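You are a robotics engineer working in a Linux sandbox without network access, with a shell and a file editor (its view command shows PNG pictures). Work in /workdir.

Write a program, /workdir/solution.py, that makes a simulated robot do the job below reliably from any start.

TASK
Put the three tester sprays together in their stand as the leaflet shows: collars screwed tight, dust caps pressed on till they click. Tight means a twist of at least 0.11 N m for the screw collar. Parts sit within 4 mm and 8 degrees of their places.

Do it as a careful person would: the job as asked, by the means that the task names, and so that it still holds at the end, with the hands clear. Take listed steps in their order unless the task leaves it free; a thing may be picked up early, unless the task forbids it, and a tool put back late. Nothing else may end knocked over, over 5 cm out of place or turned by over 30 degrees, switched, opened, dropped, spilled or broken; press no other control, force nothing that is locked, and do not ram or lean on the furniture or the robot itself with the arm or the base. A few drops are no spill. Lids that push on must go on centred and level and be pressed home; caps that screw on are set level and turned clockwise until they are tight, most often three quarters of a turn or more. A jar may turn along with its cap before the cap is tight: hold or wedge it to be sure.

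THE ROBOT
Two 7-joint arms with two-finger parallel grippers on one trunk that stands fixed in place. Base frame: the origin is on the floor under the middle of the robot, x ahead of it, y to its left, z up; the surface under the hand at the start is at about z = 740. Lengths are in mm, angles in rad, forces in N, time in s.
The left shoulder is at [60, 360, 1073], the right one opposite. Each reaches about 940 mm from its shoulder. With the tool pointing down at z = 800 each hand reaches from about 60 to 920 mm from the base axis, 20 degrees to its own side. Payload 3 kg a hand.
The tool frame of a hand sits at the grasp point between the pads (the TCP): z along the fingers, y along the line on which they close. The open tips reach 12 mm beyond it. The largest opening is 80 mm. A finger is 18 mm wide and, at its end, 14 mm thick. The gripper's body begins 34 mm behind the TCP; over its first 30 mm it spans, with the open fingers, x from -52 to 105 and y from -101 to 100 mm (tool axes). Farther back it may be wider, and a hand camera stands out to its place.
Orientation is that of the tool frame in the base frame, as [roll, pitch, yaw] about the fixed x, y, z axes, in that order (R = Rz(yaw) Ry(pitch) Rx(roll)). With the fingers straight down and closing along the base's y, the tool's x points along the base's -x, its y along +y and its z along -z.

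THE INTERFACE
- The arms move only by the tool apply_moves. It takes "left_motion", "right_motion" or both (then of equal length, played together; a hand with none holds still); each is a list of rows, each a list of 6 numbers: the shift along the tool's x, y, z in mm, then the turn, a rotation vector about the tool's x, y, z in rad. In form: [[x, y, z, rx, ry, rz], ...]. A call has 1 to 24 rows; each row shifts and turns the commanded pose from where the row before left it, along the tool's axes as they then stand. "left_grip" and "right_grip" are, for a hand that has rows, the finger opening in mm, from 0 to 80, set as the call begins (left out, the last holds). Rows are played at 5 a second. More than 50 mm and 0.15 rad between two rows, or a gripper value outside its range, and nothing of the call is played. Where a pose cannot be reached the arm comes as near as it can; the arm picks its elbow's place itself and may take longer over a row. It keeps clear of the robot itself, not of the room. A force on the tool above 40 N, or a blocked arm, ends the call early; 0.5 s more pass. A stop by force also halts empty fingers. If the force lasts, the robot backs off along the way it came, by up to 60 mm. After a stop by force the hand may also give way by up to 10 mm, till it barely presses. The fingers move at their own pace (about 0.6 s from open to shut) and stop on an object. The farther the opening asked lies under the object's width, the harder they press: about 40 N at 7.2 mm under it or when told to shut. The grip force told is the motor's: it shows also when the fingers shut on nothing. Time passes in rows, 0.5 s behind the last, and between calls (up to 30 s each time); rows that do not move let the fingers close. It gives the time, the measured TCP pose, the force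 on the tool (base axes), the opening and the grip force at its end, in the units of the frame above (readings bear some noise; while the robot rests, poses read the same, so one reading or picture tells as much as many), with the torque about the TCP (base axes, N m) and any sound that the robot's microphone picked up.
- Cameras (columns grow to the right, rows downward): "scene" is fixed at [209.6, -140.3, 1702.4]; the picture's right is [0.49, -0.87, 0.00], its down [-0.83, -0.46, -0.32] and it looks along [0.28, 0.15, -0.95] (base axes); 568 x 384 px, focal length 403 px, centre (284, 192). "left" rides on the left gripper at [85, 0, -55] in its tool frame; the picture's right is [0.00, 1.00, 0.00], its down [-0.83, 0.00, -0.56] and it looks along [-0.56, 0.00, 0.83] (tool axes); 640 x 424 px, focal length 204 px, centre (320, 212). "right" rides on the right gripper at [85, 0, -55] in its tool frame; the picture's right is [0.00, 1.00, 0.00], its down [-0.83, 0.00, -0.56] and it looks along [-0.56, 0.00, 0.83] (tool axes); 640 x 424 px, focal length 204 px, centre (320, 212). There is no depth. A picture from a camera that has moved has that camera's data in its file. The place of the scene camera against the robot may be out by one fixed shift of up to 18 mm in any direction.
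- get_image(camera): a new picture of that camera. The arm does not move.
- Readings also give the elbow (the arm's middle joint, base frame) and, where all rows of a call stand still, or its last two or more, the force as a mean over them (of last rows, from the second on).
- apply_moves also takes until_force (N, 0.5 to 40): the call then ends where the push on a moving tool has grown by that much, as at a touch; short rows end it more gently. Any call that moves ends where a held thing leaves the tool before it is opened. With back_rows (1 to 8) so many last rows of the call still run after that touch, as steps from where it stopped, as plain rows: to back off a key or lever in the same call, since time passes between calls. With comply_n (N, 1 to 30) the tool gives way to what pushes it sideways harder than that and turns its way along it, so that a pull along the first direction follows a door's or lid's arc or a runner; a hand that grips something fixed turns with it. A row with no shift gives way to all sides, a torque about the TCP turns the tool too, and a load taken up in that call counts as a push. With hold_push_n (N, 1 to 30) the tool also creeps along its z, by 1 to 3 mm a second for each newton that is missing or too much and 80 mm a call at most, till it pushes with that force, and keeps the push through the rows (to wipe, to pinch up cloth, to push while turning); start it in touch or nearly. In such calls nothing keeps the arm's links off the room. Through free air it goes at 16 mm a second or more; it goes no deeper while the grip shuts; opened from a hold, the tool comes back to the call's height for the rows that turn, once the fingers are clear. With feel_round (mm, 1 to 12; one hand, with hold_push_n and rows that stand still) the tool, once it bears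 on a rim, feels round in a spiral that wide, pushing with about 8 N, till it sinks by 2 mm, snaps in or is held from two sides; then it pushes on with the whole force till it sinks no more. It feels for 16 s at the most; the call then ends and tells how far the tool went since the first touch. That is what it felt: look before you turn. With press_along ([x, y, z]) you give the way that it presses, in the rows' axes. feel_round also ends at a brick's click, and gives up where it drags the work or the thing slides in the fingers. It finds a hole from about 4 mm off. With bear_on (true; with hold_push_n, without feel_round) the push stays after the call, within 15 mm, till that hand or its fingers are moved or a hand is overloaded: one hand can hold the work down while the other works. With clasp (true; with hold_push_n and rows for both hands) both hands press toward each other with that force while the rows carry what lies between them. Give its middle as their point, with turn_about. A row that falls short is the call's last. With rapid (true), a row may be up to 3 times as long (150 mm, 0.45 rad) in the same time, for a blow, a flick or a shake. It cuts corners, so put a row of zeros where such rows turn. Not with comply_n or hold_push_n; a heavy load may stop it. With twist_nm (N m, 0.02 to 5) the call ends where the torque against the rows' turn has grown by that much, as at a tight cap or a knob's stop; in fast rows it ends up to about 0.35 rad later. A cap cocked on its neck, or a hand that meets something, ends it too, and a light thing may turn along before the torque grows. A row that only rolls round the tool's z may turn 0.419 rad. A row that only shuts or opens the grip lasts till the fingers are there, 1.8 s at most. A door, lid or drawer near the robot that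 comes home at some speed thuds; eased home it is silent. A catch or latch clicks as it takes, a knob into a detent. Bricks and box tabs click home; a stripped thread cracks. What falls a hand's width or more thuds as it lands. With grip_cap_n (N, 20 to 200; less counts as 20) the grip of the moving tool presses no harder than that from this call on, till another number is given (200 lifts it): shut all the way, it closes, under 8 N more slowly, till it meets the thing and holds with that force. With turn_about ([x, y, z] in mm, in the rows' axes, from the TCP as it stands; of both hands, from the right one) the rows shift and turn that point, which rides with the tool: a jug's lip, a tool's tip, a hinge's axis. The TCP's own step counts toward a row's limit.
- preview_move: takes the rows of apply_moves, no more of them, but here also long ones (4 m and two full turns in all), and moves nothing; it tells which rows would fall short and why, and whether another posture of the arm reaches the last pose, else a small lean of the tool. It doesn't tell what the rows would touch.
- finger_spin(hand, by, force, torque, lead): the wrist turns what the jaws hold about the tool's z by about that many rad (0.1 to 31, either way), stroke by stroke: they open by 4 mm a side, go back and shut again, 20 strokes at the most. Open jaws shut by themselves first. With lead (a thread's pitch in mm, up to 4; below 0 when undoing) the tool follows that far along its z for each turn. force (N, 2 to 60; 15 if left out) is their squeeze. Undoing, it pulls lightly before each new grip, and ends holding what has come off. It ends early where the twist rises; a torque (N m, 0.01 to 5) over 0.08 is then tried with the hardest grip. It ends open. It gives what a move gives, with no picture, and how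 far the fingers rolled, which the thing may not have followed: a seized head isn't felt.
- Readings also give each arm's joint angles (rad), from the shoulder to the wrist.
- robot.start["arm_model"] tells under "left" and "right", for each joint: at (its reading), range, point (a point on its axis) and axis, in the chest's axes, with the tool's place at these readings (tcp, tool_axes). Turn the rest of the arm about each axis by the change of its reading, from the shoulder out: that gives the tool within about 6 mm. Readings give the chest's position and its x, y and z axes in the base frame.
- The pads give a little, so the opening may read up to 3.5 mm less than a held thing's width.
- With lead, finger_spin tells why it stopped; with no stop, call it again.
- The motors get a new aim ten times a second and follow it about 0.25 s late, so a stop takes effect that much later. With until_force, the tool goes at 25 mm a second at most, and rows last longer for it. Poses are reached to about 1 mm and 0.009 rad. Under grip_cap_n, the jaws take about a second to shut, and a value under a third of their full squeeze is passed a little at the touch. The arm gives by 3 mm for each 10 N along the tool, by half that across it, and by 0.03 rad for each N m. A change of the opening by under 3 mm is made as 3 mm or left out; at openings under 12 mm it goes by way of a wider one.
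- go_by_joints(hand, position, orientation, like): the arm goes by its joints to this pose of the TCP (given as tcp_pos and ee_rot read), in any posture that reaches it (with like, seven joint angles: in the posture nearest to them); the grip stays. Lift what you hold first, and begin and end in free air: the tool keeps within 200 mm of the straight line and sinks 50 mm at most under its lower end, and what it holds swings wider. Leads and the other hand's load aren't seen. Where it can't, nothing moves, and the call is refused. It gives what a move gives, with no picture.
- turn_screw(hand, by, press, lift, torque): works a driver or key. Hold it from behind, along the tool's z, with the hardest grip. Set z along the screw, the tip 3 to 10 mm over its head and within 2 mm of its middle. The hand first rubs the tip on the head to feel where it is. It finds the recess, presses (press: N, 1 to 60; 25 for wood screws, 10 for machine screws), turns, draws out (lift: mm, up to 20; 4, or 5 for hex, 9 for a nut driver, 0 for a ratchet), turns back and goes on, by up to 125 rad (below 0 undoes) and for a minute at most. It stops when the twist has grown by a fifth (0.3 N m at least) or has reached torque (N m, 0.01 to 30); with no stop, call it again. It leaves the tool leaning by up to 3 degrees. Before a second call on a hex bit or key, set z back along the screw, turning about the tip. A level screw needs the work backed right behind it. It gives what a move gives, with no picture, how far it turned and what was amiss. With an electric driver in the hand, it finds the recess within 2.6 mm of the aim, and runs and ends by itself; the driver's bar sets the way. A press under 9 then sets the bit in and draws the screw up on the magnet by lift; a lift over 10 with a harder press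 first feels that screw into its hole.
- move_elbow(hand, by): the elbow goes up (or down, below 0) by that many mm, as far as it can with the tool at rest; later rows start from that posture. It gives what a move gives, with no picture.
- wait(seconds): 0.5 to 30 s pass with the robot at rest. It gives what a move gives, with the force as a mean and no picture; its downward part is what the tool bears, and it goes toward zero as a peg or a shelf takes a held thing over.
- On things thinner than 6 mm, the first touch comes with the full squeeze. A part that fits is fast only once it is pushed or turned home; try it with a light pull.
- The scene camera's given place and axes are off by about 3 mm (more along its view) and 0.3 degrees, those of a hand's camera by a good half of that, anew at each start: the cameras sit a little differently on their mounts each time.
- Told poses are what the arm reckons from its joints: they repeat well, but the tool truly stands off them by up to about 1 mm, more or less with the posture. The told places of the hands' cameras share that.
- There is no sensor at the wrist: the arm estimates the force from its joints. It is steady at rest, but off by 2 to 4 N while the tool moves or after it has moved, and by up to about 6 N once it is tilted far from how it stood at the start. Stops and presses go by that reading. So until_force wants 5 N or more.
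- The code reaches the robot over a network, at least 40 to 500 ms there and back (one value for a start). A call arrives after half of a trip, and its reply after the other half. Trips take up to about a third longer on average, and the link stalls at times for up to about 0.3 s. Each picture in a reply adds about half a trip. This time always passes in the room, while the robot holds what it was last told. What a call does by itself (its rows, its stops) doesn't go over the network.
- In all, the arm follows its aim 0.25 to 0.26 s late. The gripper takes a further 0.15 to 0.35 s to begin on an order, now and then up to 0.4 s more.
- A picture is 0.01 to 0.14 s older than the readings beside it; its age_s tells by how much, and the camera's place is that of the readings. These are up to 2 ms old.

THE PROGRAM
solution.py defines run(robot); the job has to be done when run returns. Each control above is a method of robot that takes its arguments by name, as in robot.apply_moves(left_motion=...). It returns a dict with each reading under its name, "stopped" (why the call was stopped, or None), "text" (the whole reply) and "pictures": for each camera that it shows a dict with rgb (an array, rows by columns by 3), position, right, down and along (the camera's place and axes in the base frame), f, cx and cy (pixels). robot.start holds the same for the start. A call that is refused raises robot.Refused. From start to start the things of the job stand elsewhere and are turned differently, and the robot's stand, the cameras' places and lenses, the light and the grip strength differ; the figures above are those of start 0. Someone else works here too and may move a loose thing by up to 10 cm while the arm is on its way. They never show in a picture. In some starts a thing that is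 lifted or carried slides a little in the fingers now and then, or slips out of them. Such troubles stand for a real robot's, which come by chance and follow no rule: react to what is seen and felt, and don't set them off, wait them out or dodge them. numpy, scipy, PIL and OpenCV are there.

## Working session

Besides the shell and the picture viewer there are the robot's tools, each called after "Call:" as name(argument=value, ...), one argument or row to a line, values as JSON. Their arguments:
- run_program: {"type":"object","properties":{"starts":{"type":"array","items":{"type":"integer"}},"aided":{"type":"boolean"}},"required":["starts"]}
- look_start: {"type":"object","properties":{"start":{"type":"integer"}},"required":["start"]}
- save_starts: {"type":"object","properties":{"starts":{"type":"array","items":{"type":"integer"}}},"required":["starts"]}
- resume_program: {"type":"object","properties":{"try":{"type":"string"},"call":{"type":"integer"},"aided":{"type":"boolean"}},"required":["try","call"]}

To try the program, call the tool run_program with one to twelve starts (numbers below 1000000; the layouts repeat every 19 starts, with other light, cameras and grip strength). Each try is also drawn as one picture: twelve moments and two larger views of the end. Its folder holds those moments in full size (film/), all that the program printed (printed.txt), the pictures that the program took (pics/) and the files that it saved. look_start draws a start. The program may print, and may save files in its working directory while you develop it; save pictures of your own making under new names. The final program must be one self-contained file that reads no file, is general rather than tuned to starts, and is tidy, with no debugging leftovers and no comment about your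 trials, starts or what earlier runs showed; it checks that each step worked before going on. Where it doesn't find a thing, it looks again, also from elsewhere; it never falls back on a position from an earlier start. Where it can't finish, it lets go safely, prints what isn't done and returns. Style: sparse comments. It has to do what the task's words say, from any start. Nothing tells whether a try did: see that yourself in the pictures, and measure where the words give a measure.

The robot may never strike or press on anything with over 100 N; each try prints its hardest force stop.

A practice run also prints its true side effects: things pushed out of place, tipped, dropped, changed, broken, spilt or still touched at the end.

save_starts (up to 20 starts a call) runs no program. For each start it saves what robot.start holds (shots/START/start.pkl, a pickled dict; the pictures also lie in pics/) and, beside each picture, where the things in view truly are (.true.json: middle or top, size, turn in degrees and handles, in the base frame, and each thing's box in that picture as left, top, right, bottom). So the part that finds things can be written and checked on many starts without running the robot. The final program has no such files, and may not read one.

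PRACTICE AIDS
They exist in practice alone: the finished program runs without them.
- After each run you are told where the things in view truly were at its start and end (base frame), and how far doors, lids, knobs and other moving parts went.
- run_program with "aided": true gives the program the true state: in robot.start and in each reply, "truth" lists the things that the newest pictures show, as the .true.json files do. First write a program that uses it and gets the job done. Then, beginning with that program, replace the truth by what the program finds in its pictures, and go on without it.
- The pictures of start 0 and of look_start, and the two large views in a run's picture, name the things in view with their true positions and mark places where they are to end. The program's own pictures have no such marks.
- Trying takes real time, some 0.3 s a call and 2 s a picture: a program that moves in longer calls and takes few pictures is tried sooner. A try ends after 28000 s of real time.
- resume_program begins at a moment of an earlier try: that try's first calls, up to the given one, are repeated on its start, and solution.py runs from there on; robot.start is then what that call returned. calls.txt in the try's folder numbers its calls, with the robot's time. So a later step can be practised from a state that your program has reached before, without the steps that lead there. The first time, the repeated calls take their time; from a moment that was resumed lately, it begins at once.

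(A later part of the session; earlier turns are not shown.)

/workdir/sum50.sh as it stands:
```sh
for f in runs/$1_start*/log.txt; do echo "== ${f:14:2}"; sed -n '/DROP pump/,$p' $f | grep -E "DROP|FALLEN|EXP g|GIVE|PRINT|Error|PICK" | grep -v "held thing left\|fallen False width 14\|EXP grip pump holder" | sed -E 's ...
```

Call:
run_program(
  starts=[78,81,83,86,87,88,89,90,91,92],
  aided=true,
)

```text
start 78: the program ran to its end; ended at 585 s after 216 calls; force stops 0; side effects: none; picture: runs/053_start78/film.png
truly, at the start (base frame, mm): tester stand middle [655.0, -72.0, 758.0], turned -92.0 degrees; purple spray bottle middle [731.0, -237.0, 799.0], turned -109.0 degrees; mist pump middle [672.0, 103.0, 823.0], turned -91.0 degrees; green spray bottle middle [758.0, 23.0, 799.0], turned 175.0 degrees; mist pump middle [720.0, 102.0, 823.0], turned -91.0 degrees; orange spray bottle middle [440.0, -182.0, 799.0], turned -79.0 degrees; mist pump middle [768.0, 101.0, 823.0], turned -91.0 degrees; tester sign middle [522.0, -18.0, 767.0], turned -92.0 degrees; screw collar middle [584.0, 174.0, 752.0], turned -54.0 degrees; dust cap middle [546.0, -240.0, 756.0], turned 117.0 degrees; screw collar middle [460.0, 53.0, 752.0], turned -29.0 degrees; dust cap middle [769.0, -154.0, 756.0], turned -42.0 degrees; screw collar middle [767.0, 174.0, 752.0], turned 116.0 degrees; dust cap middle [482.0, -255.0, 756.0], turned -153.0 degrees; laundry bar carton middle [509.0, 265.0, 749.0], turned -90.0 degrees; pump holder middle [720.0, 102.0, 801.0], turned -91.0 degrees
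truly, at the end (base frame, mm): tester stand middle [655.0, -72.0, 758.0], turned -92.0 degrees; purple spray bottle middle [670.0, 6.0, 809.0], turned -92.0 degrees; mist pump middle [782.0, 58.0, 752.0], turned -140.0 degrees; green spray bottle middle [668.0, -72.0, 809.0], turned 89.0 degrees; mist pump middle [669.0, 8.0, 829.0], turned -97.0 degrees; orange spray bottle middle [665.0, -150.0, 809.0], turned -92.0 degrees; mist pump middle [783.0, 40.0, 754.0], turned 35.0 degrees; tester sign middle [522.0, -18.0, 767.0], turned -92.0 degrees; screw collar middle [584.0, 174.0, 752.0], turned -54.0 degrees; dust cap middle [546.0, -240.0, 756.0], turned 117.0 degrees; screw collar middle [460.0, 53.0, 752.0], turned -29.0 degrees; dust cap middle [496.0, 136.0, 756.0], turned -17.0 degrees; screw collar middle [450.0, -15.0, 752.0], turned -154.0 degrees; dust cap middle [482.0, -255.0, 756.0], turned -153.0 degrees; green mailer right outer wall middle [560.0, 431.0, 741.0], turned to -0.0 degrees (shut 90.0, open 0.0); green mailer right wall top middle [560.0, 397.0, 741.0], turned to 0.0 degrees (shut 90.0, open 0.0)
truly, parts that move: green mailer front wall turns from 90 (shut) to 0 (open) degrees: 0 at the start, 0 to 0 on the way, 0 at the end; green mailer left front ear turns from 90 (shut) to 0 (open) degrees: -0 at the start, -0 to -0 on the way, -0 at the end; green mailer right front ear turns from 90 (shut) to 0 (open) degrees: -0 at the start, -0 to -0 on the way, -0 at the end; green mailer right outer wall turns from 90 (shut) to 0 (open) degrees: -0 at the start, -0 to -0 on the way, -0 at the end; green mailer right wall top turns from 90 (shut) to 0 (open) degrees: 0 at the start, 0 to 0 on the way, 0 at the end

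start 81: the program ran to its end; ended at 862 s after 416 calls; force stops 0; side effects: none; picture: runs/053_start81/film.png
truly, at the start (base frame, mm): tester stand middle [554.0, -9.0, 758.0], turned -84.0 degrees; purple spray bottle middle [554.0, -225.0, 799.0], turned 30.0 degrees; mist pump middle [555.0, 213.0, 823.0], turned -83.0 degrees; green spray bottle middle [685.0, -35.0, 799.0], turned 93.0 degrees; mist pump middle [602.0, 218.0, 823.0], turned -83.0 degrees; orange spray bottle middle [673.0, 59.0, 799.0], turned 90.0 degrees; mist pump middle [650.0, 224.0, 823.0], turned -83.0 degrees; tester sign middle [442.0, 38.0, 767.0], turned -78.0 degrees; screw collar middle [419.0, 163.0, 752.0], turned -63.0 degrees; dust cap middle [642.0, 127.0, 756.0], turned 2.0 degrees; screw collar middle [357.0, 186.0, 752.0], turned 167.0 degrees; dust cap middle [646.0, -163.0, 756.0], turned 106.0 degrees; screw collar middle [421.0, -164.0, 752.0], turned 141.0 degrees; dust cap middle [345.0, -27.0, 756.0], turned 8.0 degrees; pump holder middle [602.0, 218.0, 801.0], turned -83.0 degrees; cistern blocks carton middle [549.0, 315.0, 749.0], turned -90.0 degrees
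truly, at the end (base frame, mm): tester stand middle [555.0, -9.0, 758.0], turned -84.0 degrees; purple spray bottle middle [559.0, 70.0, 809.0], turned 96.0 degrees; mist pump middle [559.0, 72.0, 829.0], turned 151.0 degrees; green spray bottle middle [567.0, -8.0, 809.0], turned 96.0 degrees; mist pump middle [567.0, -9.0, 829.0], turned -70.0 degrees; orange spray bottle middle [575.0, -84.0, 809.0], turned 96.0 degrees; mist pump middle [574.0, -85.0, 829.0], turned 12.0 degrees; tester sign middle [442.0, 38.0, 767.0], turned -78.0 degrees; screw collar middle [419.0, 163.0, 752.0], turned -63.0 degrees; dust cap middle [361.0, 46.0, 756.0], turned -26.0 degrees; screw collar middle [357.0, 186.0, 752.0], turned 167.0 degrees; dust cap middle [391.0, -89.0, 756.0], turned 80.0 degrees; screw collar middle [421.0, -164.0, 752.0], turned 141.0 degrees; dust cap middle [345.0, -27.0, 756.0], turned 8.0 degrees; green mailer front wall middle [375.0, 595.0, 741.0], turned to 0.0 degrees (shut 90.0, open 0.0); green mailer right front ear middle [376.0, 492.0, 741.0], turned to -0.0 degrees (shut 90.0, open 0.0)
truly, parts that move: green mailer front wall turns from 90 (shut) to 0 (open) degrees: 0 at the start, 0 to 0 on the way, 0 at the end; green mailer right front ear turns from 90 (shut) to 0 (open) degrees: -0 at the start, -0 to -0 on the way, -0 at the end

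start 83: the program ran to its end; ended at 709 s after 318 calls; force stops 0; side effects: none; picture: runs/053_start83/film.png
truly, at the start (base frame, mm): tester stand middle [669.0, 115.0, 758.0], turned -88.0 degrees; purple spray bottle middle [553.0, -92.0, 799.0], turned -74.0 degrees; mist pump middle [624.0, 290.0, 823.0], turned -88.0 degrees; green spray bottle middle [855.0, -108.0, 799.0], turned 44.0 degrees; mist pump middle [672.0, 292.0, 823.0], turned -88.0 degrees; orange spray bottle middle [697.0, -68.0, 799.0], turned 40.0 degrees; mist pump middle [720.0, 293.0, 823.0], turned -88.0 degrees; tester sign middle [555.0, 111.0, 767.0], turned -96.0 degrees; screw collar middle [560.0, 284.0, 752.0], turned 87.0 degrees; dust cap middle [508.0, 292.0, 756.0], turned 179.0 degrees; screw collar middle [448.0, 73.0, 752.0], turned 3.0 degrees; dust cap middle [470.0, -18.0, 756.0], turned 6.0 degrees; screw collar middle [787.0, 153.0, 752.0], turned 176.0 degrees; dust cap middle [454.0, -121.0, 756.0], turned -127.0 degrees; sign holder middle [555.0, 111.0, 749.0], turned -6.0 degrees; laundry bar carton middle [509.0, 415.0, 749.0], turned -90.0 degrees
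truly, at the end (base frame, mm): tester stand middle [669.0, 115.0, 758.0], turned -88.0 degrees; purple spray bottle middle [678.0, 192.0, 809.0], turned 91.0 degrees; mist pump middle [678.0, 192.0, 829.0], turned 141.0 degrees; green spray bottle middle [681.0, 116.0, 809.0], turned 92.0 degrees; mist pump middle [683.0, 115.0, 829.0], turned 106.0 degrees; orange spray bottle middle [684.0, 38.0, 809.0], turned 92.0 degrees; mist pump middle [684.0, 37.0, 829.0], turned -133.0 degrees; tester sign middle [555.0, 111.0, 767.0], turned -96.0 degrees; screw collar middle [479.0, 136.0, 752.0], turned 47.0 degrees; dust cap middle [508.0, 292.0, 756.0], turned 179.0 degrees; screw collar middle [448.0, 73.0, 752.0], turned 3.0 degrees; dust cap middle [470.0, -18.0, 756.0], turned 6.0 degrees; screw collar middle [478.0, 209.0, 752.0], turned 171.0 degrees; dust cap middle [454.0, -121.0, 756.0], turned -127.0 degrees; green mailer right front ear middle [476.0, 592.0, 741.0], turned to -0.0 degrees (shut 90.0, open 0.0); green mailer front wall middle [475.0, 695.0, 741.0], turned to 0.0 degrees (shut 90.0, open 0.0)
truly, parts that move: green mailer right front ear turns from 90 (shut) to 0 (open) degrees: -0 at the start, -0 to -0 on the way, -0 at the end; green mailer front wall turns from 90 (shut) to 0 (open) degrees: 0 at the start, 0 to 0 on the way, 0 at the end

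start 86: the program ran to its end; ended at 775 s after 369 calls; force stops 0; side effects: none; picture: runs/053_start86/film.png
truly, at the start (base frame, mm): tester stand middle [604.0, -30.0, 758.0], turned -91.0 degrees; purple spray bottle middle [729.0, -30.0, 799.0], turned 178.0 degrees; mist pump middle [599.0, 187.0, 823.0], turned -89.0 degrees; green spray bottle middle [710.0, -152.0, 799.0], turned 97.0 degrees; mist pump middle [647.0, 188.0, 823.0], turned -89.0 degrees; orange spray bottle middle [421.0, 77.0, 799.0], turned -146.0 degrees; mist pump middle [695.0, 189.0, 823.0], turned -89.0 degrees; tester sign middle [507.0, 18.0, 767.0], turned -92.0 degrees; screw collar middle [452.0, 148.0, 752.0], turned -76.0 degrees; dust cap middle [763.0, -209.0, 756.0], turned -165.0 degrees; screw collar middle [494.0, 222.0, 752.0], turned 61.0 degrees; dust cap middle [435.0, -43.0, 756.0], turned -134.0 degrees; screw collar middle [434.0, -121.0, 752.0], turned 170.0 degrees; dust cap middle [503.0, -205.0, 756.0], turned -105.0 degrees; pump holder middle [647.0, 188.0, 801.0], turned -89.0 degrees; tester spray leaflet middle [888.0, 56.0, 873.0], turned -94.0 degrees
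truly, at the end (base frame, mm): tester stand middle [604.0, -30.0, 758.0], turned -91.0 degrees; purple spray bottle middle [618.0, 48.0, 809.0], turned -92.0 degrees; mist pump middle [619.0, 48.0, 829.0], turned 44.0 degrees; green spray bottle middle [617.0, -31.0, 809.0], turned 89.0 degrees; mist pump middle [617.0, -32.0, 829.0], turned -74.0 degrees; orange spray bottle middle [615.0, -108.0, 809.0], turned -91.0 degrees; mist pump middle [614.0, -109.0, 829.0], turned 129.0 degrees; tester sign middle [507.0, 18.0, 767.0], turned -92.0 degrees; screw collar middle [452.0, 148.0, 752.0], turned -76.0 degrees; dust cap middle [420.0, -210.0, 756.0], turned -139.0 degrees; screw collar middle [494.0, 222.0, 752.0], turned 61.0 degrees; dust cap middle [435.0, -43.0, 756.0], turned -134.0 degrees; screw collar middle [434.0, -121.0, 752.0], turned 170.0 degrees; dust cap middle [503.0, -205.0, 756.0], turned -105.0 degrees; green mailer front wall middle [425.0, 595.0, 741.0], turned to 0.0 degrees (shut 90.0, open 0.0); green mailer right front ear middle [426.0, 492.0, 741.0], turned to -0.0 degrees (shut 90.0, open 0.0)
truly, parts that move: green mailer front wall turns from 90 (shut) to 0 (open) degrees: 0 at the start, 0 to 0 on the way, 0 at the end; green mailer right front ear turns from 90 (shut) to 0 (open) degrees: -0 at the start, -0 to -0 on the way, -0 at the end; green mailer right outer wall turns from 90 (shut) to 0 (open) degrees: -0 at the start, -0 to -0 on the way, -0 at the end; green mailer right inner wall turns from 90 (shut) to 0 (open) degrees: 0 at the start, 0 to 0 on the way, 0 at the end; green mailer right wall top turns from 90 (shut) to 0 (open) degrees: 0 at the start, 0 to 0 on the way, 0 at the end; green mailer right lid wing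 turns from 90 (shut) to 0 (open) degrees: 0 at the start, 0 to 0 on the way, 0 at the end; green mailer right back ear turns from 90 (shut) to 0 (open) degrees: 0 at the start, 0 to 0 on the way, 0 at the end; green mailer left front ear turns from 90 (shut) to 0 (open) degrees: -0 at the start, -0 to -0 on the way, -0 at the end

start 87: the program ran to its end; ended at 567 s after 247 calls; force stops 0; side effects: none; picture: runs/053_start87/film.png
truly, at the start (base frame, mm): tester stand middle [789.0, 71.0, 758.0], turned 81.0 degrees; purple spray bottle middle [739.0, -143.0, 799.0], turned 133.0 degrees; mist pump middle [739.0, 265.0, 823.0], turned -77.0 degrees; green spray bottle middle [865.0, -131.0, 799.0], turned -27.0 degrees; mist pump middle [785.0, 276.0, 823.0], turned -77.0 degrees; orange spray bottle middle [618.0, -130.0, 799.0], turned 93.0 degrees; mist pump middle [832.0, 286.0, 823.0], turned -77.0 degrees; tester sign middle [678.0, 68.0, 767.0], turned -78.0 degrees; screw collar middle [640.0, 305.0, 752.0], turned 72.0 degrees; dust cap middle [537.0, 287.0, 756.0], turned 32.0 degrees; screw collar middle [571.0, -38.0, 752.0], turned 4.0 degrees; dust cap middle [543.0, 58.0, 756.0], turned 153.0 degrees; screw collar middle [591.0, 153.0, 752.0], turned -1.0 degrees; dust cap middle [601.0, 84.0, 756.0], turned 173.0 degrees; laundry bar carton middle [609.0, 365.0, 749.0], turned -90.0 degrees; pump holder middle [785.0, 276.0, 801.0], turned -77.0 degrees
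truly, at the end (base frame, mm): tester stand middle [789.0, 71.0, 758.0], turned 81.0 degrees; purple spray bottle middle [766.0, -4.0, 809.0], turned -100.0 degrees; mist pump middle [739.0, 115.0, 748.0], turned -9.0 degrees; green spray bottle middle [777.0, 74.0, 809.0], turned -100.0 degrees; mist pump middle [767.0, -3.0, 829.0], turned -15.0 degrees; orange spray bottle middle [788.0, 150.0, 809.0], turned -98.0 degrees; mist pump middle [778.0, 74.0, 829.0], turned 146.0 degrees; tester sign middle [678.0, 68.0, 767.0], turned -78.0 degrees; screw collar middle [640.0, 305.0, 752.0], turned 72.0 degrees; dust cap middle [537.0, 287.0, 756.0], turned 32.0 degrees; screw collar middle [571.0, -38.0, 752.0], turned 4.0 degrees; dust cap middle [543.0, 58.0, 756.0], turned 153.0 degrees; screw collar middle [591.0, 153.0, 752.0], turned -1.0 degrees; dust cap middle [601.0, 84.0, 756.0], turned 173.0 degrees; green mailer right front ear middle [576.0, 542.0, 741.0], turned to -0.0 degrees (shut 90.0, open 0.0); green mailer front wall middle [575.0, 645.0, 741.0], turned to 0.0 degrees (shut 90.0, open 0.0)
truly, parts that move: green mailer right front ear turns from 90 (shut) to 0 (open) degrees: -0 at the start, -0 to -0 on the way, -0 at the end; green mailer front wall turns from 90 (shut) to 0 (open) degrees: 0 at the start, 0 to 0 on the way, 0 at the end

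start 88: the program ran to its end; ended at 544 s after 276 calls; force stops 0; side effects: none; picture: runs/053_start88/film.png
truly, at the start (base frame, mm): tester stand middle [610.0, -129.0, 758.0], turned -98.0 degrees; purple spray bottle middle [742.0, -312.0, 799.0], turned 46.0 degrees; mist pump middle [576.0, 129.0, 823.0], turned -110.0 degrees; green spray bottle middle [708.0, -43.0, 799.0], turned 88.0 degrees; mist pump middle [621.0, 112.0, 823.0], turned -110.0 degrees; orange spray bottle middle [644.0, -313.0, 799.0], turned -111.0 degrees; mist pump middle [666.0, 96.0, 823.0], turned -110.0 degrees; tester sign middle [489.0, -31.0, 767.0], turned -98.0 degrees; screw collar middle [503.0, -262.0, 752.0], turned -117.0 degrees; dust cap middle [458.0, 96.0, 756.0], turned 158.0 degrees; screw collar middle [390.0, -290.0, 752.0], turned 146.0 degrees; dust cap middle [388.0, 6.0, 756.0], turned 141.0 degrees; screw collar middle [496.0, -157.0, 752.0], turned 66.0 degrees; dust cap middle [423.0, -95.0, 756.0], turned -17.0 degrees; pump holder middle [621.0, 112.0, 801.0], turned -110.0 degrees; cistern blocks carton middle [599.0, 215.0, 749.0], turned -90.0 degrees
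truly, at the end (base frame, mm): tester stand middle [610.0, -129.0, 758.0], turned -98.0 degrees; purple spray bottle middle [634.0, -53.0, 809.0], turned 83.0 degrees; mist pump middle [634.0, -51.0, 829.0], turned -100.0 degrees; green spray bottle middle [622.0, -131.0, 809.0], turned 82.0 degrees; mist pump middle [623.0, -132.0, 829.0], turned 92.0 degrees; orange spray bottle middle [611.0, -208.0, 809.0], turned -97.0 degrees; mist pump middle [613.0, -209.0, 829.0], turned -13.0 degrees; tester sign middle [489.0, -31.0, 767.0], turned -98.0 degrees; screw collar middle [503.0, -262.0, 752.0], turned -117.0 degrees; dust cap middle [458.0, 96.0, 756.0], turned 158.0 degrees; screw collar middle [390.0, -290.0, 752.0], turned 146.0 degrees; dust cap middle [388.0, 6.0, 756.0], turned 141.0 degrees; screw collar middle [496.0, -157.0, 752.0], turned 66.0 degrees; dust cap middle [423.0, -95.0, 756.0], turned -17.0 degrees; green mailer front wall middle [425.0, 495.0, 741.0], turned to 0.0 degrees (shut 90.0, open 0.0); green mailer left outer wall middle [509.0, 609.0, 741.0], turned to -0.0 degrees (shut 90.0, open 0.0)
truly, parts that move: green mailer left front ear turns from 90 (shut) to 0 (open) degrees: -0 at the start, -0 to -0 on the way, -0 at the end; green mailer front wall turns from 90 (shut) to 0 (open) degrees: 0 at the start, 0 to 0 on the way, 0 at the end; green mailer left outer wall turns from 90 (shut) to 0 (open) degrees: -0 at the start, -0 to -0 on the way, -0 at the end; green mailer right inner wall turns from 90 (shut) to 0 (open) degrees: 0 at the start, 0 to 0 on the way, 0 at the end

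start 89: the program ran to its end; ended at 569 s after 280 calls; force stops 0; side effects: none; picture: runs/053_start89/film.png
truly, at the start (base frame, mm): tester stand middle [620.0, -102.0, 758.0], turned -96.0 degrees; purple spray bottle middle [456.0, -79.0, 799.0], turned -83.0 degrees; mist pump middle [568.0, 136.0, 823.0], turned -90.0 degrees; green spray bottle middle [400.0, -232.0, 799.0], turned -89.0 degrees; mist pump middle [616.0, 137.0, 823.0], turned -90.0 degrees; orange spray bottle middle [699.0, -281.0, 799.0], turned 75.0 degrees; mist pump middle [664.0, 137.0, 823.0], turned -90.0 degrees; tester sign middle [519.0, -91.0, 767.0], turned -93.0 degrees; screw collar middle [559.0, 57.0, 752.0], turned 161.0 degrees; dust cap middle [465.0, -266.0, 756.0], turned -32.0 degrees; screw collar middle [382.0, -134.0, 752.0], turned 132.0 degrees; dust cap middle [448.0, 149.0, 756.0], turned 86.0 degrees; screw collar middle [481.0, 89.0, 752.0], turned 120.0 degrees; dust cap middle [599.0, -319.0, 756.0], turned -124.0 degrees; pump holder middle [616.0, 137.0, 801.0], turned -90.0 degrees; laundry bar carton middle [459.0, 215.0, 749.0], turned -90.0 degrees
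truly, at the end (base frame, mm): tester stand middle [620.0, -102.0, 758.0], turned -96.0 degrees; purple spray bottle middle [641.0, -25.0, 809.0], turned -96.0 degrees; mist pump middle [641.0, -26.0, 829.0], turned -45.0 degrees; green spray bottle middle [632.0, -103.0, 809.0], turned -97.0 degrees; mist pump middle [632.0, -102.0, 829.0], turned 61.0 degrees; orange spray bottle middle [624.0, -182.0, 809.0], turned 84.0 degrees; mist pump middle [624.0, -182.0, 829.0], turned -80.0 degrees; tester sign middle [519.0, -91.0, 767.0], turned -93.0 degrees; screw collar middle [558.0, 60.0, 752.0], turned 162.0 degrees; dust cap middle [465.0, -266.0, 756.0], turned -32.0 degrees; screw collar middle [382.0, -134.0, 752.0], turned 132.0 degrees; dust cap middle [448.0, 149.0, 756.0], turned 86.0 degrees; screw collar middle [481.0, 89.0, 752.0], turned 120.0 degrees; dust cap middle [599.0, -319.0, 756.0], turned -124.0 degrees; green mailer left front ear middle [426.0, 598.0, 741.0], turned to -0.0 degrees (shut 90.0, open 0.0); green mailer front wall middle [425.0, 495.0, 741.0], turned to 0.0 degrees (shut 90.0, open 0.0)
truly, parts that move: green mailer left front ear turns from 90 (shut) to 0 (open) degrees: -0 at the start, -0 to -0 on the way, -0 at the end; green mailer front wall turns from 90 (shut) to 0 (open) degrees: 0 at the start, 0 to 0 on the way, 0 at the end; green mailer right inner wall turns from 90 (shut) to 0 (open) degrees: 0 at the start, 0 to 0 on the way, 0 at the end; green mailer left outer wall turns from 90 (shut) to 0 (open) degrees: -0 at the start, -0 to -0 on the way, -0 at the end; green mailer right lid wing turns from 90 (shut) to 0 (open) degrees: 0 at the start, 0 to 0 on the way, 0 at the end; green mailer right back ear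 turns from 90 (shut) to 0 (open) degrees: 0 at the start, 0 to 0 on the way, 0 at the end

start 90: the program ran to its end; ended at 784 s after 269 calls; force stops 0; side effects: none; picture: runs/053_start90/film.png
truly, at the start (base frame, mm): tester stand middle [655.0, -66.0, 758.0], turned -91.0 degrees; purple spray bottle middle [537.0, -273.0, 799.0], turned 116.0 degrees; mist pump middle [628.0, 105.0, 823.0], turned -85.0 degrees; green spray bottle middle [795.0, -299.0, 799.0], turned -144.0 degrees; mist pump middle [676.0, 109.0, 823.0], turned -85.0 degrees; orange spray bottle middle [487.0, -177.0, 799.0], turned 130.0 degrees; mist pump middle [724.0, 113.0, 823.0], turned -85.0 degrees; tester sign middle [527.0, -26.0, 767.0], turned -98.0 degrees; screw collar middle [771.0, 15.0, 752.0], turned 43.0 degrees; dust cap middle [626.0, -272.0, 756.0], turned 106.0 degrees; screw collar middle [553.0, 104.0, 752.0], turned -24.0 degrees; dust cap middle [564.0, -177.0, 756.0], turned 123.0 degrees; screw collar middle [630.0, 207.0, 752.0], turned -85.0 degrees; dust cap middle [432.0, -245.0, 756.0], turned -141.0 degrees; pump holder middle [676.0, 109.0, 801.0], turned -85.0 degrees; laundry bar carton middle [509.0, 265.0, 749.0], turned -90.0 degrees
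truly, at the end (base frame, mm): tester stand middle [655.0, -66.0, 758.0], turned -91.0 degrees; purple spray bottle middle [669.0, 11.0, 809.0], turned 87.0 degrees; mist pump middle [714.0, 57.0, 748.0], turned -116.0 degrees; green spray bottle middle [666.0, -67.0, 809.0], turned -91.0 degrees; mist pump middle [669.0, 11.0, 829.0], turned -107.0 degrees; orange spray bottle middle [666.0, -144.0, 809.0], turned 87.0 degrees; mist pump middle [760.0, -10.0, 754.0], turned -167.0 degrees; tester sign middle [527.0, -26.0, 767.0], turned -98.0 degrees; screw collar middle [479.0, 150.0, 752.0], turned 38.0 degrees; dust cap middle [626.0, -272.0, 756.0], turned 106.0 degrees; screw collar middle [464.0, 74.0, 752.0], turned -50.0 degrees; dust cap middle [564.0, -177.0, 756.0], turned 123.0 degrees; screw collar middle [630.0, 207.0, 752.0], turned -85.0 degrees; dust cap middle [432.0, -245.0, 756.0], turned -141.0 degrees; green mailer right front ear middle [476.0, 442.0, 741.0], turned to -0.0 degrees (shut 90.0, open 0.0); green mailer right outer wall middle [559.0, 432.0, 741.0], turned to -0.0 degrees (shut 90.0, open 0.0)
truly, parts that move: green mailer front wall turns from 90 (shut) to 0 (open) degrees: 0 at the start, 0 to 0 on the way, 0 at the end; green mailer left front ear turns from 90 (shut) to 0 (open) degrees: -0 at the start, -0 to -0 on the way, -0 at the end; green mailer right front ear turns from 90 (shut) to 0 (open) degrees: -0 at the start, -0 to -0 on the way, -0 at the end; green mailer right outer wall turns from 90 (shut) to 0 (open) degrees: -0 at the start, -0 to -0 on the way, -0 at the end; green mailer right wall top turns from 90 (shut) to 0 (open) degrees: 0 at the start, 0 to 0 on the way, 0 at the end

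start 91: the program ran to its end; ended at 769 s after 371 calls; force stops 0; side effects: none; picture: runs/053_start91/film.png
truly, at the start (base frame, mm): tester stand middle [556.0, -46.0, 758.0], turned -89.0 degrees; purple spray bottle middle [670.0, -170.0, 799.0], turned -162.0 degrees; mist pump middle [549.0, 164.0, 823.0], turned -105.0 degrees; green spray bottle middle [599.0, -279.0, 799.0], turned 108.0 degrees; mist pump middle [595.0, 152.0, 823.0], turned -105.0 degrees; orange spray bottle middle [460.0, -207.0, 799.0], turned 69.0 degrees; mist pump middle [642.0, 140.0, 823.0], turned -105.0 degrees; tester sign middle [466.0, -13.0, 767.0], turned -86.0 degrees; screw collar middle [328.0, -80.0, 752.0], turned -18.0 degrees; dust cap middle [375.0, -13.0, 756.0], turned 40.0 degrees; screw collar middle [390.0, -205.0, 752.0], turned 139.0 degrees; dust cap middle [508.0, -274.0, 756.0], turned -38.0 degrees; screw collar middle [417.0, 106.0, 752.0], turned 37.0 degrees; dust cap middle [450.0, -291.0, 756.0], turned -24.0 degrees; pump holder middle [595.0, 152.0, 801.0], turned -105.0 degrees; cistern blocks carton middle [549.0, 265.0, 749.0], turned -90.0 degrees
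truly, at the end (base frame, mm): tester stand middle [556.0, -46.0, 758.0], turned -89.0 degrees; purple spray bottle middle [567.0, 32.0, 809.0], turned -88.0 degrees; mist pump middle [566.0, 33.0, 829.0], turned -66.0 degrees; green spray bottle middle [569.0, -46.0, 809.0], turned 91.0 degrees; mist pump middle [571.0, -48.0, 829.0], turned 66.0 degrees; orange spray bottle middle [570.0, -124.0, 809.0], turned 92.0 degrees; mist pump middle [570.0, -123.0, 829.0], turned -44.0 degrees; tester sign middle [466.0, -13.0, 767.0], turned -86.0 degrees; screw collar middle [328.0, -80.0, 752.0], turned -18.0 degrees; dust cap middle [375.0, -13.0, 756.0], turned 40.0 degrees; screw collar middle [390.0, -205.0, 752.0], turned 139.0 degrees; dust cap middle [508.0, -274.0, 756.0], turned -38.0 degrees; screw collar middle [417.0, 106.0, 752.0], turned 37.0 degrees; dust cap middle [450.0, -291.0, 756.0], turned -24.0 degrees; green mailer front wall middle [375.0, 545.0, 741.0], turned to 0.0 degrees (shut 90.0, open 0.0); green mailer left front ear middle [376.0, 648.0, 741.0], turned to -0.0 degrees (shut 90.0, open 0.0)
truly, parts that move: green mailer front wall turns from 90 (shut) to 0 (open) degrees: 0 at the start, 0 to 0 on the way, 0 at the end; green mailer left front ear turns from 90 (shut) to 0 (open) degrees: -0 at the start, -0 to -0 on the way, -0 at the end

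start 92: the program ran to its end; ended at 711 s after 300 calls; force stops 0; side effects: none; picture: runs/053_start92/film.png
truly, at the start (base frame, mm): tester stand middle [699.0, 102.0, 758.0], turned -87.0 degrees; purple spray bottle middle [536.0, -99.0, 799.0], turned 85.0 degrees; mist pump middle [646.0, 318.0, 823.0], turned -86.0 degrees; green spray bottle middle [725.0, -115.0, 799.0], turned -76.0 degrees; mist pump middle [694.0, 322.0, 823.0], turned -86.0 degrees; orange spray bottle middle [648.0, -106.0, 799.0], turned 169.0 degrees; mist pump middle [742.0, 325.0, 823.0], turned -86.0 degrees; tester sign middle [577.0, 129.0, 767.0], turned -64.0 degrees; screw collar middle [565.0, 284.0, 752.0], turned 48.0 degrees; dust cap middle [793.0, -106.0, 756.0], turned -26.0 degrees; screw collar middle [820.0, 42.0, 752.0], turned 30.0 degrees; dust cap middle [483.0, -122.0, 756.0], turned -22.0 degrees; screw collar middle [802.0, 187.0, 752.0], turned -113.0 degrees; dust cap middle [499.0, 133.0, 756.0], turned -162.0 degrees; pump holder middle [694.0, 322.0, 801.0], turned -86.0 degrees; laundry bar carton middle [559.0, 415.0, 749.0], turned -90.0 degrees
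truly, at the end (base frame, mm): tester stand middle [699.0, 102.0, 758.0], turned -87.0 degrees; purple spray bottle middle [707.0, 181.0, 809.0], turned 92.0 degrees; mist pump middle [707.0, 180.0, 829.0], turned -116.0 degrees; green spray bottle middle [712.0, 103.0, 809.0], turned -86.0 degrees; mist pump middle [713.0, 104.0, 829.0], turned -63.0 degrees; orange spray bottle middle [715.0, 25.0, 809.0], turned -87.0 degrees; mist pump middle [716.0, 24.0, 829.0], turned 148.0 degrees; tester sign middle [576.0, 129.0, 767.0], turned -65.0 degrees; screw collar middle [565.0, 284.0, 752.0], turned 48.0 degrees; dust cap middle [793.0, -106.0, 756.0], turned -26.0 degrees; screw collar middle [570.0, 15.0, 752.0], turned 74.0 degrees; dust cap middle [483.0, -122.0, 756.0], turned -22.0 degrees; screw collar middle [510.0, 44.0, 752.0], turned -118.0 degrees; dust cap middle [499.0, 133.0, 756.0], turned -162.0 degrees; green mailer right front ear middle [526.0, 592.0, 741.0], turned to -0.0 degrees (shut 90.0, open 0.0); green mailer front wall middle [525.0, 695.0, 741.0], turned to 0.0 degrees (shut 90.0, open 0.0)
truly, parts that move: green mailer right front ear turns from 90 (shut) to 0 (open) degrees: -0 at the start, -0 to -0 on the way, -0 at the end; green mailer front wall turns from 90 (shut) to 0 (open) degrees: 0 at the start, 0 to 0 on the way, 0 at the end; green mailer right outer wall turns from 90 (shut) to 0 (open) degrees: -0 at the start, -0 to -0 on the way, -0 at the end
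```

```bash
cd /workdir; bash sum50.sh 053 900; diff <(cut -d' ' -f1,2,4- sim3_047.txt) <(cut -d' ' -f1,2,4- sim3_053.txt) && echo same plans; wc -l sim3_053.txt
```

```text
== 78
110 DROP pump [720 102 1001] | 128 P cost 6 pitch 0 seat | 153 DROP pump [672 32 1049] | 171 F 6 [742 111 755] tilt 91 TRUE[1 -0 -2] tilt 91 | 176 F 8 [743 111 753] tilt 91 TRUE[-0 0 -0] tilt 91 | 176 P cost 7 pitch 0 seat | 185 DROP pump [727 31 1017] | 203 F 6 [755 103 759] tilt 93 TRUE[-0 -0 -1] tilt 93 | 203 F 6 [736 110 755] tilt 92 TRUE[0 -0 -1] tilt 91 | 208 F 8 [756 102 756] tilt 93 TRUE[-1 0 0] tilt 93 | 212 F 8 [735 107 757] tilt 93 TRUE[-0 1 -1] tilt 91 | 212 EXP GIVE UP [-79 141 11] [9 4 -0] | 212 EXP GIVE UP [-103 149 11] [7 6 -0] | 216 PRINT Not done: 1 x sign, 3 x cap, 3 x collar | 

== 81
108 DROP pump [559 98 1022] | 126 F 6 [719 -69 741] tilt 85 TRUE[-0 1 0] tilt 85 | 131 F 8 [720 -68 739] tilt 85 TRUE[-1 1 2] tilt 85 | 131 P cost 10 pitch 28 spot | 131 w 2 | 136 T:the left arm was stopped: stopped in row 8 (left hand): the arm was blocked (forearm on something outside); the commanded pose is now the measured one. | 152 P cost 10 pitch 28 spot | 152 w 2 | 157 T:the right arm was stopped: stopped in row 11 (right hand): the arm was blocked (forearm on something outside); the commanded pose is now the measured one. | 173 P cost 15 pitch 28 spot | 173 w 2 | 179 T:the left arm was stopped: stopped in row 9 (left hand): the arm was blocked (forearm on something outside); the commanded pose is now the measured one. | 195 P cost 16 pitch 28 spot | 195 w 2 | 201 T:the right arm was stopped: stopped in row 11 (right hand): the arm was blocked (forearm on something outside); the 

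== 83
106 DROP pump [665 219 1020] | 124 F 6 [696 320 751] tilt 90 TRUE[0 0 0] tilt 91 | 129 F 8 [697 321 751] tilt 90 TRUE[0 -0 1] tilt 91 | 129 PICK pump holder left cost 0 pitch 0 spot | 139 T:the pump seems to have moved. | 154 F 6 [685 161 823] tilt 131 TRUE[-22 46 -26] tilt 91 | 167 F 8 [650 267 752] tilt 91 TRUE[-0 -0 1] tilt 91 | 167 P cost 9 pitch 20 spot | 167 w 2 | 184 F 2 [466 -85 740] tilt 85 TRUE[1 0 1] tilt 85 | 184 P cost 13 pitch 20 seat | 184 w 14 | 202 P cost 5 pitch 0 seat | 210 DROP pump [642 221 1017] | 228 F 6 [573 203 752] tilt 90 TRUE[1 0 -0] tilt 91 | 233 F 8 [573 204 751] tilt 90 TRUE[0 -0 0] tilt 91 | 233 P cost 8 pitch 0 spot | 233 w 2 | 249 F 2 [461 -71 740] tilt 85 TRUE[1 0 1] tilt 85 | 249 P cost 21 pitch 10 seat | 249 w 14 | 268 P cost 6 pitch 0 seat | 277 DROP pump [640 355 1002] | 295 P cost 6 pitch 0 seat | 318 PRINT Not done: 1 x sign, 3 x cap, 3 x collar, 

== 86
94 DROP pump [601 173 1014] | 112 F 6 [584 168 752] tilt 90 TRUE[-0 -0 -0] tilt 90 | 117 F 8 [584 168 752] tilt 90 TRUE[-0 -0 0] tilt 90 | 117 PICK pump holder left cost 8 pitch 10 spot | 132 P cost 7 pitch -10 spot | 132 w 4.20 | 153 F 2 [388 157 741] tilt 85 TRUE[-0 -0 1] tilt 85 | 153 P cost 12 pitch 10 seat | 153 w 14 | 158 T:the hand was held up on its way down to the pump. | 174 P cost 16 pitch 10 seat | 174 w 14 | 181 T:the hand was held up on its way down to the pump. | 197 P cost 19 pitch 28 seat | 197 w 14 | 203 T:the hand was held up on its way down to the pump. | 219 P cost 22 pitch 10 seat | 219 w 14 | 240 PICK pump holder left cost 8 pitch 10 spot | 255 P cost 5 pitch 0 seat | 262 DROP pump [647 188 1002] | 280 P cost 6 pitch 0 seat | 297 P cost 5 pitch 0 seat | 305 DROP pump [653 40 1018] | 323 F 6 [686 -11 741] tilt 83 TRUE[-0 0 -1] tilt 85 | 328 F 8 [686 -11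 743] tilt 85

== 87
111 DROP pump [747 174 1017] | 129 F 6 [756 183 740] tilt 84 TRUE[-1 -1 1] tilt 85 | 134 F 8 [755 182 741] tilt 85 TRUE[-0 -0 0] tilt 85 | 134 P cost 18 pitch 10 seat | 144 DROP pump [768 23 1022] | 162 P cost 15 pitch 0 seat | 171 DROP pump [821 243 1015] | 189 F 6 [850 244 738] tilt 85 TRUE[-2 -1 2] tilt 85 | 194 F 8 [849 243 739] tilt 84 TRUE[-0 -1 1] tilt 85 | 194 PICK pump holder left cost 2 pitch 0 spot | 210 P cost 22 pitch 10 seat | 210 w 14 | 227 PICK pump holder left cost 2 pitch 0 spot | 243 EXP GIVE UP [-3 61 11] [-9 0 0] | 247 PRINT Not done: 1 x sign, 3 x cap, 3 x collar | 

== 88
93 DROP pump [574 128 1001] | 111 P cost 4 pitch 0 seat | 127 P cost 6 pitch 0 seat | 135 DROP pump [622 112 1049] | 153 F 6 [635 75 741] tilt 85 TRUE[-0 -0 0] tilt 85 | 158 F 8 [635 75 740] tilt 85 TRUE[-0 -0 0] tilt 85 | 158 P cost 11 pitch -10 spot | 158 w 2 | 174 F 2 [508 -219 736] tilt 84 TRUE[-0 -1 5] tilt 85 | 174 P cost 17 pitch -40 seat | 174 w 14 | 193 P cost 8 pitch 0 seat | 202 DROP pump [629 -106 1050] | 220 F 6 [553 -65 754] tilt 92 TRUE[0 -1 -0] tilt 91 | 224 F 8 [554 -65 754] tilt 91 TRUE[-0 -1 -0] tilt 91 | 224 PICK pump holder left cost 0 pitch 0 spot | 239 P cost 18 pitch -40 seat | 239 w 14 | 256 T:the pump is not where it was set down. | 276 PRINT Not done: 1 x sign, 3 x cap, 3 x collar, the pump holder back in its place | 

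== 89
73 DROP pump [566 136 1014] | 91 F 6 [620 137 751] tilt 91 TRUE[1 -0 1] tilt 90 | 95 F 8 [620 136 752] tilt 91 TRUE[1 -0 0] tilt 90 | 95 PICK pump holder left cost 0 pitch 0 spot | 110 P cost 5 pitch 0 spot | 110 w 4.20 | 114 T:the pump is not where it was. | 130 F 6 [636 133 739] tilt 85 TRUE[1 -1 2] tilt 85 | 134 F 8 [636 134 740] tilt 85 TRUE[0 -1 1] tilt 85 | 134 P cost 5 pitch 0 spot | 134 w 4.20 | 152 F 2 [416 88 741] tilt 85 TRUE[0 -0 0] tilt 85 | 152 P cost 23 pitch 10 seat | 152 w 14 | 170 PICK pump holder left cost 2 pitch 0 spot | 186 P cost 5 pitch 0 seat | 194 DROP pump [629 -55 1049] | 212 F 6 [621 -70 748] tilt 11 TRUE[1 -0 1] tilt 10 | 216 F 8 [620 -70 749] tilt 11 TRUE[1 -0 0] tilt 10 | 216 P cost 6 pitch 0 seat | 216 w 14 | 234 P cost 8 pitch 0 seat | 242 DROP pump [661 136 1001] | 260 P cost 8 pitch 0 seat | 280 PRINT Not done: 1 x sign, 3 x cap, 3 x collar | 

== 90
111 DROP pump [641 78 1015] | 129 F 6 [639 106 752] tilt 92 TRUE[13 -6 2] tilt 91 | 133 F 8 [656 99 751] tilt 92 TRUE[-2 0 2] tilt 91 | 133 PICK pump holder right cost 4 pitch 0 spot | 150 T:the pump holder is not where it was set down. | 166 F 6 [644 57 751] tilt 91 TRUE[-1 0 1] tilt 91 | 170 F 8 [643 56 753] tilt 91 TRUE[-0 0 -0] tilt 91 | 170 PICK pump holder right cost 4 pitch 0 spot | 187 P cost 6 pitch 0 seat | 196 DROP pump [676 111 1014] | 214 P cost 6 pitch 0 seat | 230 P cost 5 pitch 0 seat | 238 DROP pump [701 42 1016] | 256 F 6 [746 54 755] tilt 94 TRUE[-3 2 3] tilt 94 | 256 F 6 [647 68 742] tilt 86 TRUE[-1 -0 1] tilt 85 | 260 F 8 [743 56 758] tilt 94 TRUE[-0 0 1] tilt 94 | 265 F 8 [646 67 741] tilt 85 TRUE[-0 -0 0] tilt 85 | 265 EXP GIVE UP [-19 115 9] [9 2 -0] | 265 EXP GIVE UP [-119 95 10] [1 9 0] | 269 PRINT Not done: 1 x sign, 3 x cap, 3 x collar | 

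== 91
80 DROP pump [560 72 1019] | 98 F 6 [545 215 764] tilt 97 TRUE[0 -0 0] tilt 98 | 102 F 8 [545 215 765] tilt 98 TRUE[0 -0 0] tilt 98 | 102 PICK pump holder left cost 1 pitch 0 spot | 118 P cost 0 pitch 0 spot | 118 w 14 | 121 T:the pump is not where it was. | 137 P cost 0 pitch 0 spot | 137 w 14 | 155 F 2 [451 233 741] tilt 85 TRUE[0 0 1] tilt 85 | 155 P cost 13 pitch 20 seat | 155 w 14 | 174 PICK pump holder right cost 2 pitch 0 spot | 189 P cost 2 pitch 0 seat | 206 P cost 6 pitch 0 seat | 215 DROP pump [593 139 1050] | 233 F 6 [608 209 774] tilt 102 TRUE[0 -0 0] tilt 102 | 237 F 8 [608 209 775] tilt 102 TRUE[0 -0 -0] tilt 102 | 237 PICK pump holder left cost 1 pitch 0 spot | 246 T:the pump seems to have moved. | 261 F 6 [677 104 739] tilt 85 TRUE[-14 -3 2] tilt 85 | 274 F 8 [664 101 741] tilt 85 TRUE[-0 -0 0] tilt 85 | 274 P cost 10 pitch -10 spot | 274 w 4.20 | 291 F 2 [718 -240 740] 

== 92
103 DROP pump [646 318 1002] | 121 P cost 6 pitch 0 seat | 138 P cost 5 pitch 0 seat | 147 DROP pump [700 234 1049] | 165 F 6 [633 -50 742] tilt 85 TRUE[0 1 -0] tilt 85 | 170 F 8 [633 -49 741] tilt 85 TRUE[-0 0 0] tilt 85 | 170 P cost 30 pitch 0 spot | 170 w 2 | 186 F 2 [559 -167 742] tilt 85 TRUE[0 0 -0] tilt 85 | 186 P cost 22 pitch 10 seat | 186 w 14 | 203 P cost 5 pitch 0 seat | 212 DROP pump [722 116 1049] | 230 F 6 [746 90 761] tilt 90 TRUE[-2 -9 13] tilt 105 | 235 F 8 [741 66 791] tilt 105 TRUE[0 0 0] tilt 105 | 235 P cost 13 pitch 20 spot | 235 w 14 | 242 T:the fingers missed the pump. | 258 F 6 [741 66 793] tilt 105 TRUE[0 1 -0] tilt 105 | 263 F 8 [741 67 792] tilt 105 TRUE[0 0 0] tilt 105 | 263 P cost 13 pitch 20 spot | 263 w 14 | 280 F 2 [640 -94 737] tilt 84 TRUE[-0 -0 3] tilt 85 | 280 P cost 23 pitch 10 seat | 280 w 14 | 300 PRINT Not done: 1 x sign, 3 x cap, 3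 x collar | 

same plans
19 sim3_053.txt
```

```bash
cd /workdir && sed -n '/#131 .*PICK pump/,/#140/p' runs/053_start81/log.txt | cut -c1-250 | head -14; grep -E "PICK pump|blocked" runs/053_start81/log.txt | grep -v "TROUBLE\|PRINT" | cut -c1-200 | head -16; echo; sed -n '/#153 .*PICK pump/,/#160/p' runs/053_start86/log.txt | cut -c1-250 | head -12;  grep -E "PICK pump|until_force': 8" runs/053_start86/log.txt | sed -n '/#153/,/#24/p' | cut -c1-220; ls runs/053_start81/pics | wc -l;  ls runs/053_start81/film
```

```text
#131 279s PICK pump left cost 10 at [721. -69. 739.] yaw -14 pitch 28 to [ 416. -253.  742.] spot real 498
#131 279s EXP grip pump fallen True width 2
#132 292s     l 12 {'grip': 16.0} [738.1 38.7 925.9] yaw -1.988 F [0.2 0.8 1.2] Mz -0.09 op 16.50 
#133 292s   locate pump 1 True n 201 sh 0.98 0.98 d [-2.4 0.2] -0.2 at [718.2 -68.8 739.4] TRUE[1.0 1.2 2.4] dyaw -18.4 tilt 85
#135 296s   locate pump 2 True n 326 sh 0.67 0.50 d [0.3 1.2] 0.2 at [718.5 -67.6 741.8] TRUE[0.9 -0.1 -0.0] dyaw -18.6 tilt 85
#136 298s     l 16 {'until_force': 6} [741.1 35.5 797.1] yaw 2.895 F [-1.6 -0.2 -0.9] Mz -0.11 op 16.50 the left forearm leant on something, up to 43 N | hardest press of base, trunk or arm so far: 42 N | stopped in row 8 (left hand): the arm was blo
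#136 298s TROUBLE in pick the left arm was stopped: stopped in row 8 (left hand): the arm was blocked (forearm on something outside); the commanded pose is now the measured one
#136 298s PRINT Trouble: the left arm was stopped: stopped in row 8 (left hand): the arm was blocked (forearm on something outside); the commanded pose is now the measured one.
#136 298s WITHDRAW  real 513
#136 298s WITHDRAW  real 513
#137 299s     l 1 {} [741.0 35.7 797.0] yaw 2.892 F [-1.1 -0.5 -0.3] Mz -0.09 op 16.50 the left forearm leant on something, up to 14 N | hardest press of base, trunk or arm so far: 42 N
#138 300s     l 1 {'grip': 28.5} [740.5 35.2 797.8] yaw 2.894 F [-0.9 -0.8 -1.3] Mz -0.08 op 28.50 the left forearm leant on something, up to 15 N | hardest press of base, trunk or arm so far: 42 N
#139 303s     l 11 {} [740.7 35.4 964.9] yaw 2.892 F [-0.4 1.1 -1.9] Mz -0.18 op 28.50 the left forearm leant on something, up to 14 N | hardest press of base, trunk or arm so far: 42 N
#139 303s SURVEY  real 518
#99 208s PICK pump left cost 6 at [556. 211. 754.] yaw -23 pitch 0 to [560.  71. 760.] seat real 386
#131 279s PICK pump left cost 10 at [721. -69. 739.] yaw -14 pitch 28 to [ 416. -253.  742.] spot real 498
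#136 298s     l 16 {'until_force': 6} [741.1 35.5 797.1] yaw 2.895 F [-1.6 -0.2 -0.9] Mz -0.11 op 16.50 the left forearm leant on something, up to 43 N | hardest press of base, trunk or arm so far: 42
#152 323s PICK pump right cost 10 at [721. -69. 741.] yaw -14 pitch 28 to [ 416. -253.  742.] spot real 551
#157 336s     r 16 {'until_force': 6} [742.1 43.9 786.0] yaw 2.878 F [-0.7 1.8 0.1] Mz -0.12 op 16.20 the right forearm leant on something, up to 46 N | hardest press of base, trunk or arm so far: 46 
#173 361s PICK pump left cost 15 at [720. -69. 741.] yaw -14 pitch 28 to [ 416. -253.  742.] spot real 607
#179 377s     l 16 {'until_force': 6} [740.2 36.5 793.0] yaw 2.901 F [-1.5 1.5 -3.3] Mz -0.14 op 15.80 the left forearm leant on something, up to 43 N | hardest press of base, trunk or arm so far: 46 
#195 402s PICK pump right cost 16 at [721. -69. 741.] yaw -14 pitch 28 to [ 416. -253.  742.] spot real 648
#201 416s     r 16 {'until_force': 6} [741.1 44.8 785.2] yaw 2.890 F [-0.8 1.0 -0.6] Mz -0.03 op 16.50 the right forearm leant on something, up to 45 N | hardest press of base, trunk or arm so far: 46
#217 441s PICK pump left cost 17 at [721. -69. 741.] yaw -194 pitch -40 to [ 415. -252.  744.] spot real 700
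#222 454s     l 16 {'until_force': 6} [736.1 34.5 801.2] yaw -0.250 F [1.0 2.6 -0.3] Mz -0.39 op 16.50 the left forearm leant on something, up to 44 N | hardest press of base, trunk or arm so far: 46 
#239 483s PICK pump right cost 17 at [721. -69. 740.] yaw 166 pitch -40 to [ 415. -252.  744.] spot real 751
#246 498s     r 16 {'until_force': 6} [737.6 48.0 789.6] yaw -0.258 F [-0.4 0.9 -0.8] Mz -0.02 op 15.50 the right forearm leant on something, up to 27 N | hardest press of base, trunk or arm so far: 4
#262 526s PICK pump left cost 15 at [719. -69. 744.] yaw -14 pitch 20 to [ 417. -254.  742.] spot real 801
#279 568s PICK pump right cost 10 at [ 418. -259.  743.] yaw 212 pitch 10 to [560.  70. 760.] seat real 859
#298 604s PICK pump left cost 6 at [604. 219. 754.] yaw -34 pitch 0 to [568.  -8. 760.] seat real 921

#153 332s PICK pump left cost 12 at [389. 157. 741.] yaw -111 pitch 10 to [619.  47. 760.] seat real 511
#153 332s EXP grip pump fallen True width 14
#154 337s     l 9 {'grip': 28.0} [434.2 276.7 826.5] yaw 2.604 F [0.9 1.2 2.0] Mz 0.10 op 28.30 
#155 337s   locate pump 1 True n 224 sh 0.92 0.92 d [0.2 -0.5] 0.1 at [388.9 156.5 740.8] TRUE[-0.1 0.1 1.7] dyaw -65.9 tilt 85
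#157 342s   locate pump 2 True n 331 sh 0.84 0.74 d [-0.1 -0.1] -0.1 at [388.7 156.4 740.8] TRUE[-0.1 0.3 1.7] dyaw -65.8 tilt 85
#158 344s     l 10 {'until_force': 8} [434.2 276.3 771.5] yaw 1.208 F [1.0 0.1 2.8] Mz 0.05 op 28.30 stopped in row 9 (left hand): TOUCH
#158 344s TROUBLE in pick the hand was held up on its way down to the pump
#158 344s PRINT Trouble: the hand was held up on its way down to the pump.
#158 344s WITHDRAW  real 521
#158 344s WITHDRAW  real 521
#160 347s     l 1 {'grip': 40.3} [434.4 276.4 771.7] yaw 1.208 F [1.5 0.1 1.6] Mz -0.02 op 40.50 
#153 332s PICK pump left cost 12 at [389. 157. 741.] yaw -111 pitch 10 to [619.  47. 760.] seat real 511
#158 344s     l 10 {'until_force': 8} [434.2 276.3 771.5] yaw 1.208 F [1.0 0.1 2.8] Mz 0.05 op 28.30 stopped in row 9 (left hand): TOUCH
#174 372s PICK pump left cost 16 at [388. 158. 742.] yaw -111 pitch 10 to [619.  47. 760.] seat real 552
#181 394s     l 10 {'until_force': 8} [434.2 276.0 771.4] yaw 1.211 F [1.2 2.1 1.8] Mz 0.18 op 27.90 stopped in row 9 (left hand): TOUCH
#197 421s PICK pump left cost 19 at [388. 157. 742.] yaw -111 pitch 28 to [619.  48. 760.] seat real 603
#203 439s     l 10 {'until_force': 8} [433.8 276.7 764.2] yaw 1.206 F [1.7 1.1 1.6] Mz 0.13 op 27.70 stopped in row 10 (left hand): TOUCH
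#219 467s PICK pump left cost 22 at [388. 157. 742.] yaw -111 pitch 10 to [619.  48. 760.] seat real 656
#227 490s     l 10 {'until_force': 8} [433.3 275.9 755.2] yaw 1.208 F [1.8 1.1 0.8] Mz 0.13 op 27.60 
#240 519s PICK pump holder left cost 8 at [ 647. -191.  740.] yaw 2 pitch 10 to [647. 187. 740.] spot real 706
270
00_0s.png
01_55s.png
02_103s.png
03_132s.png
04_165s.png
05_208s.png
06_292s.png
07_370s.png
08_459s.png
09_577s.png
10_721s.png
11_862s.png
```

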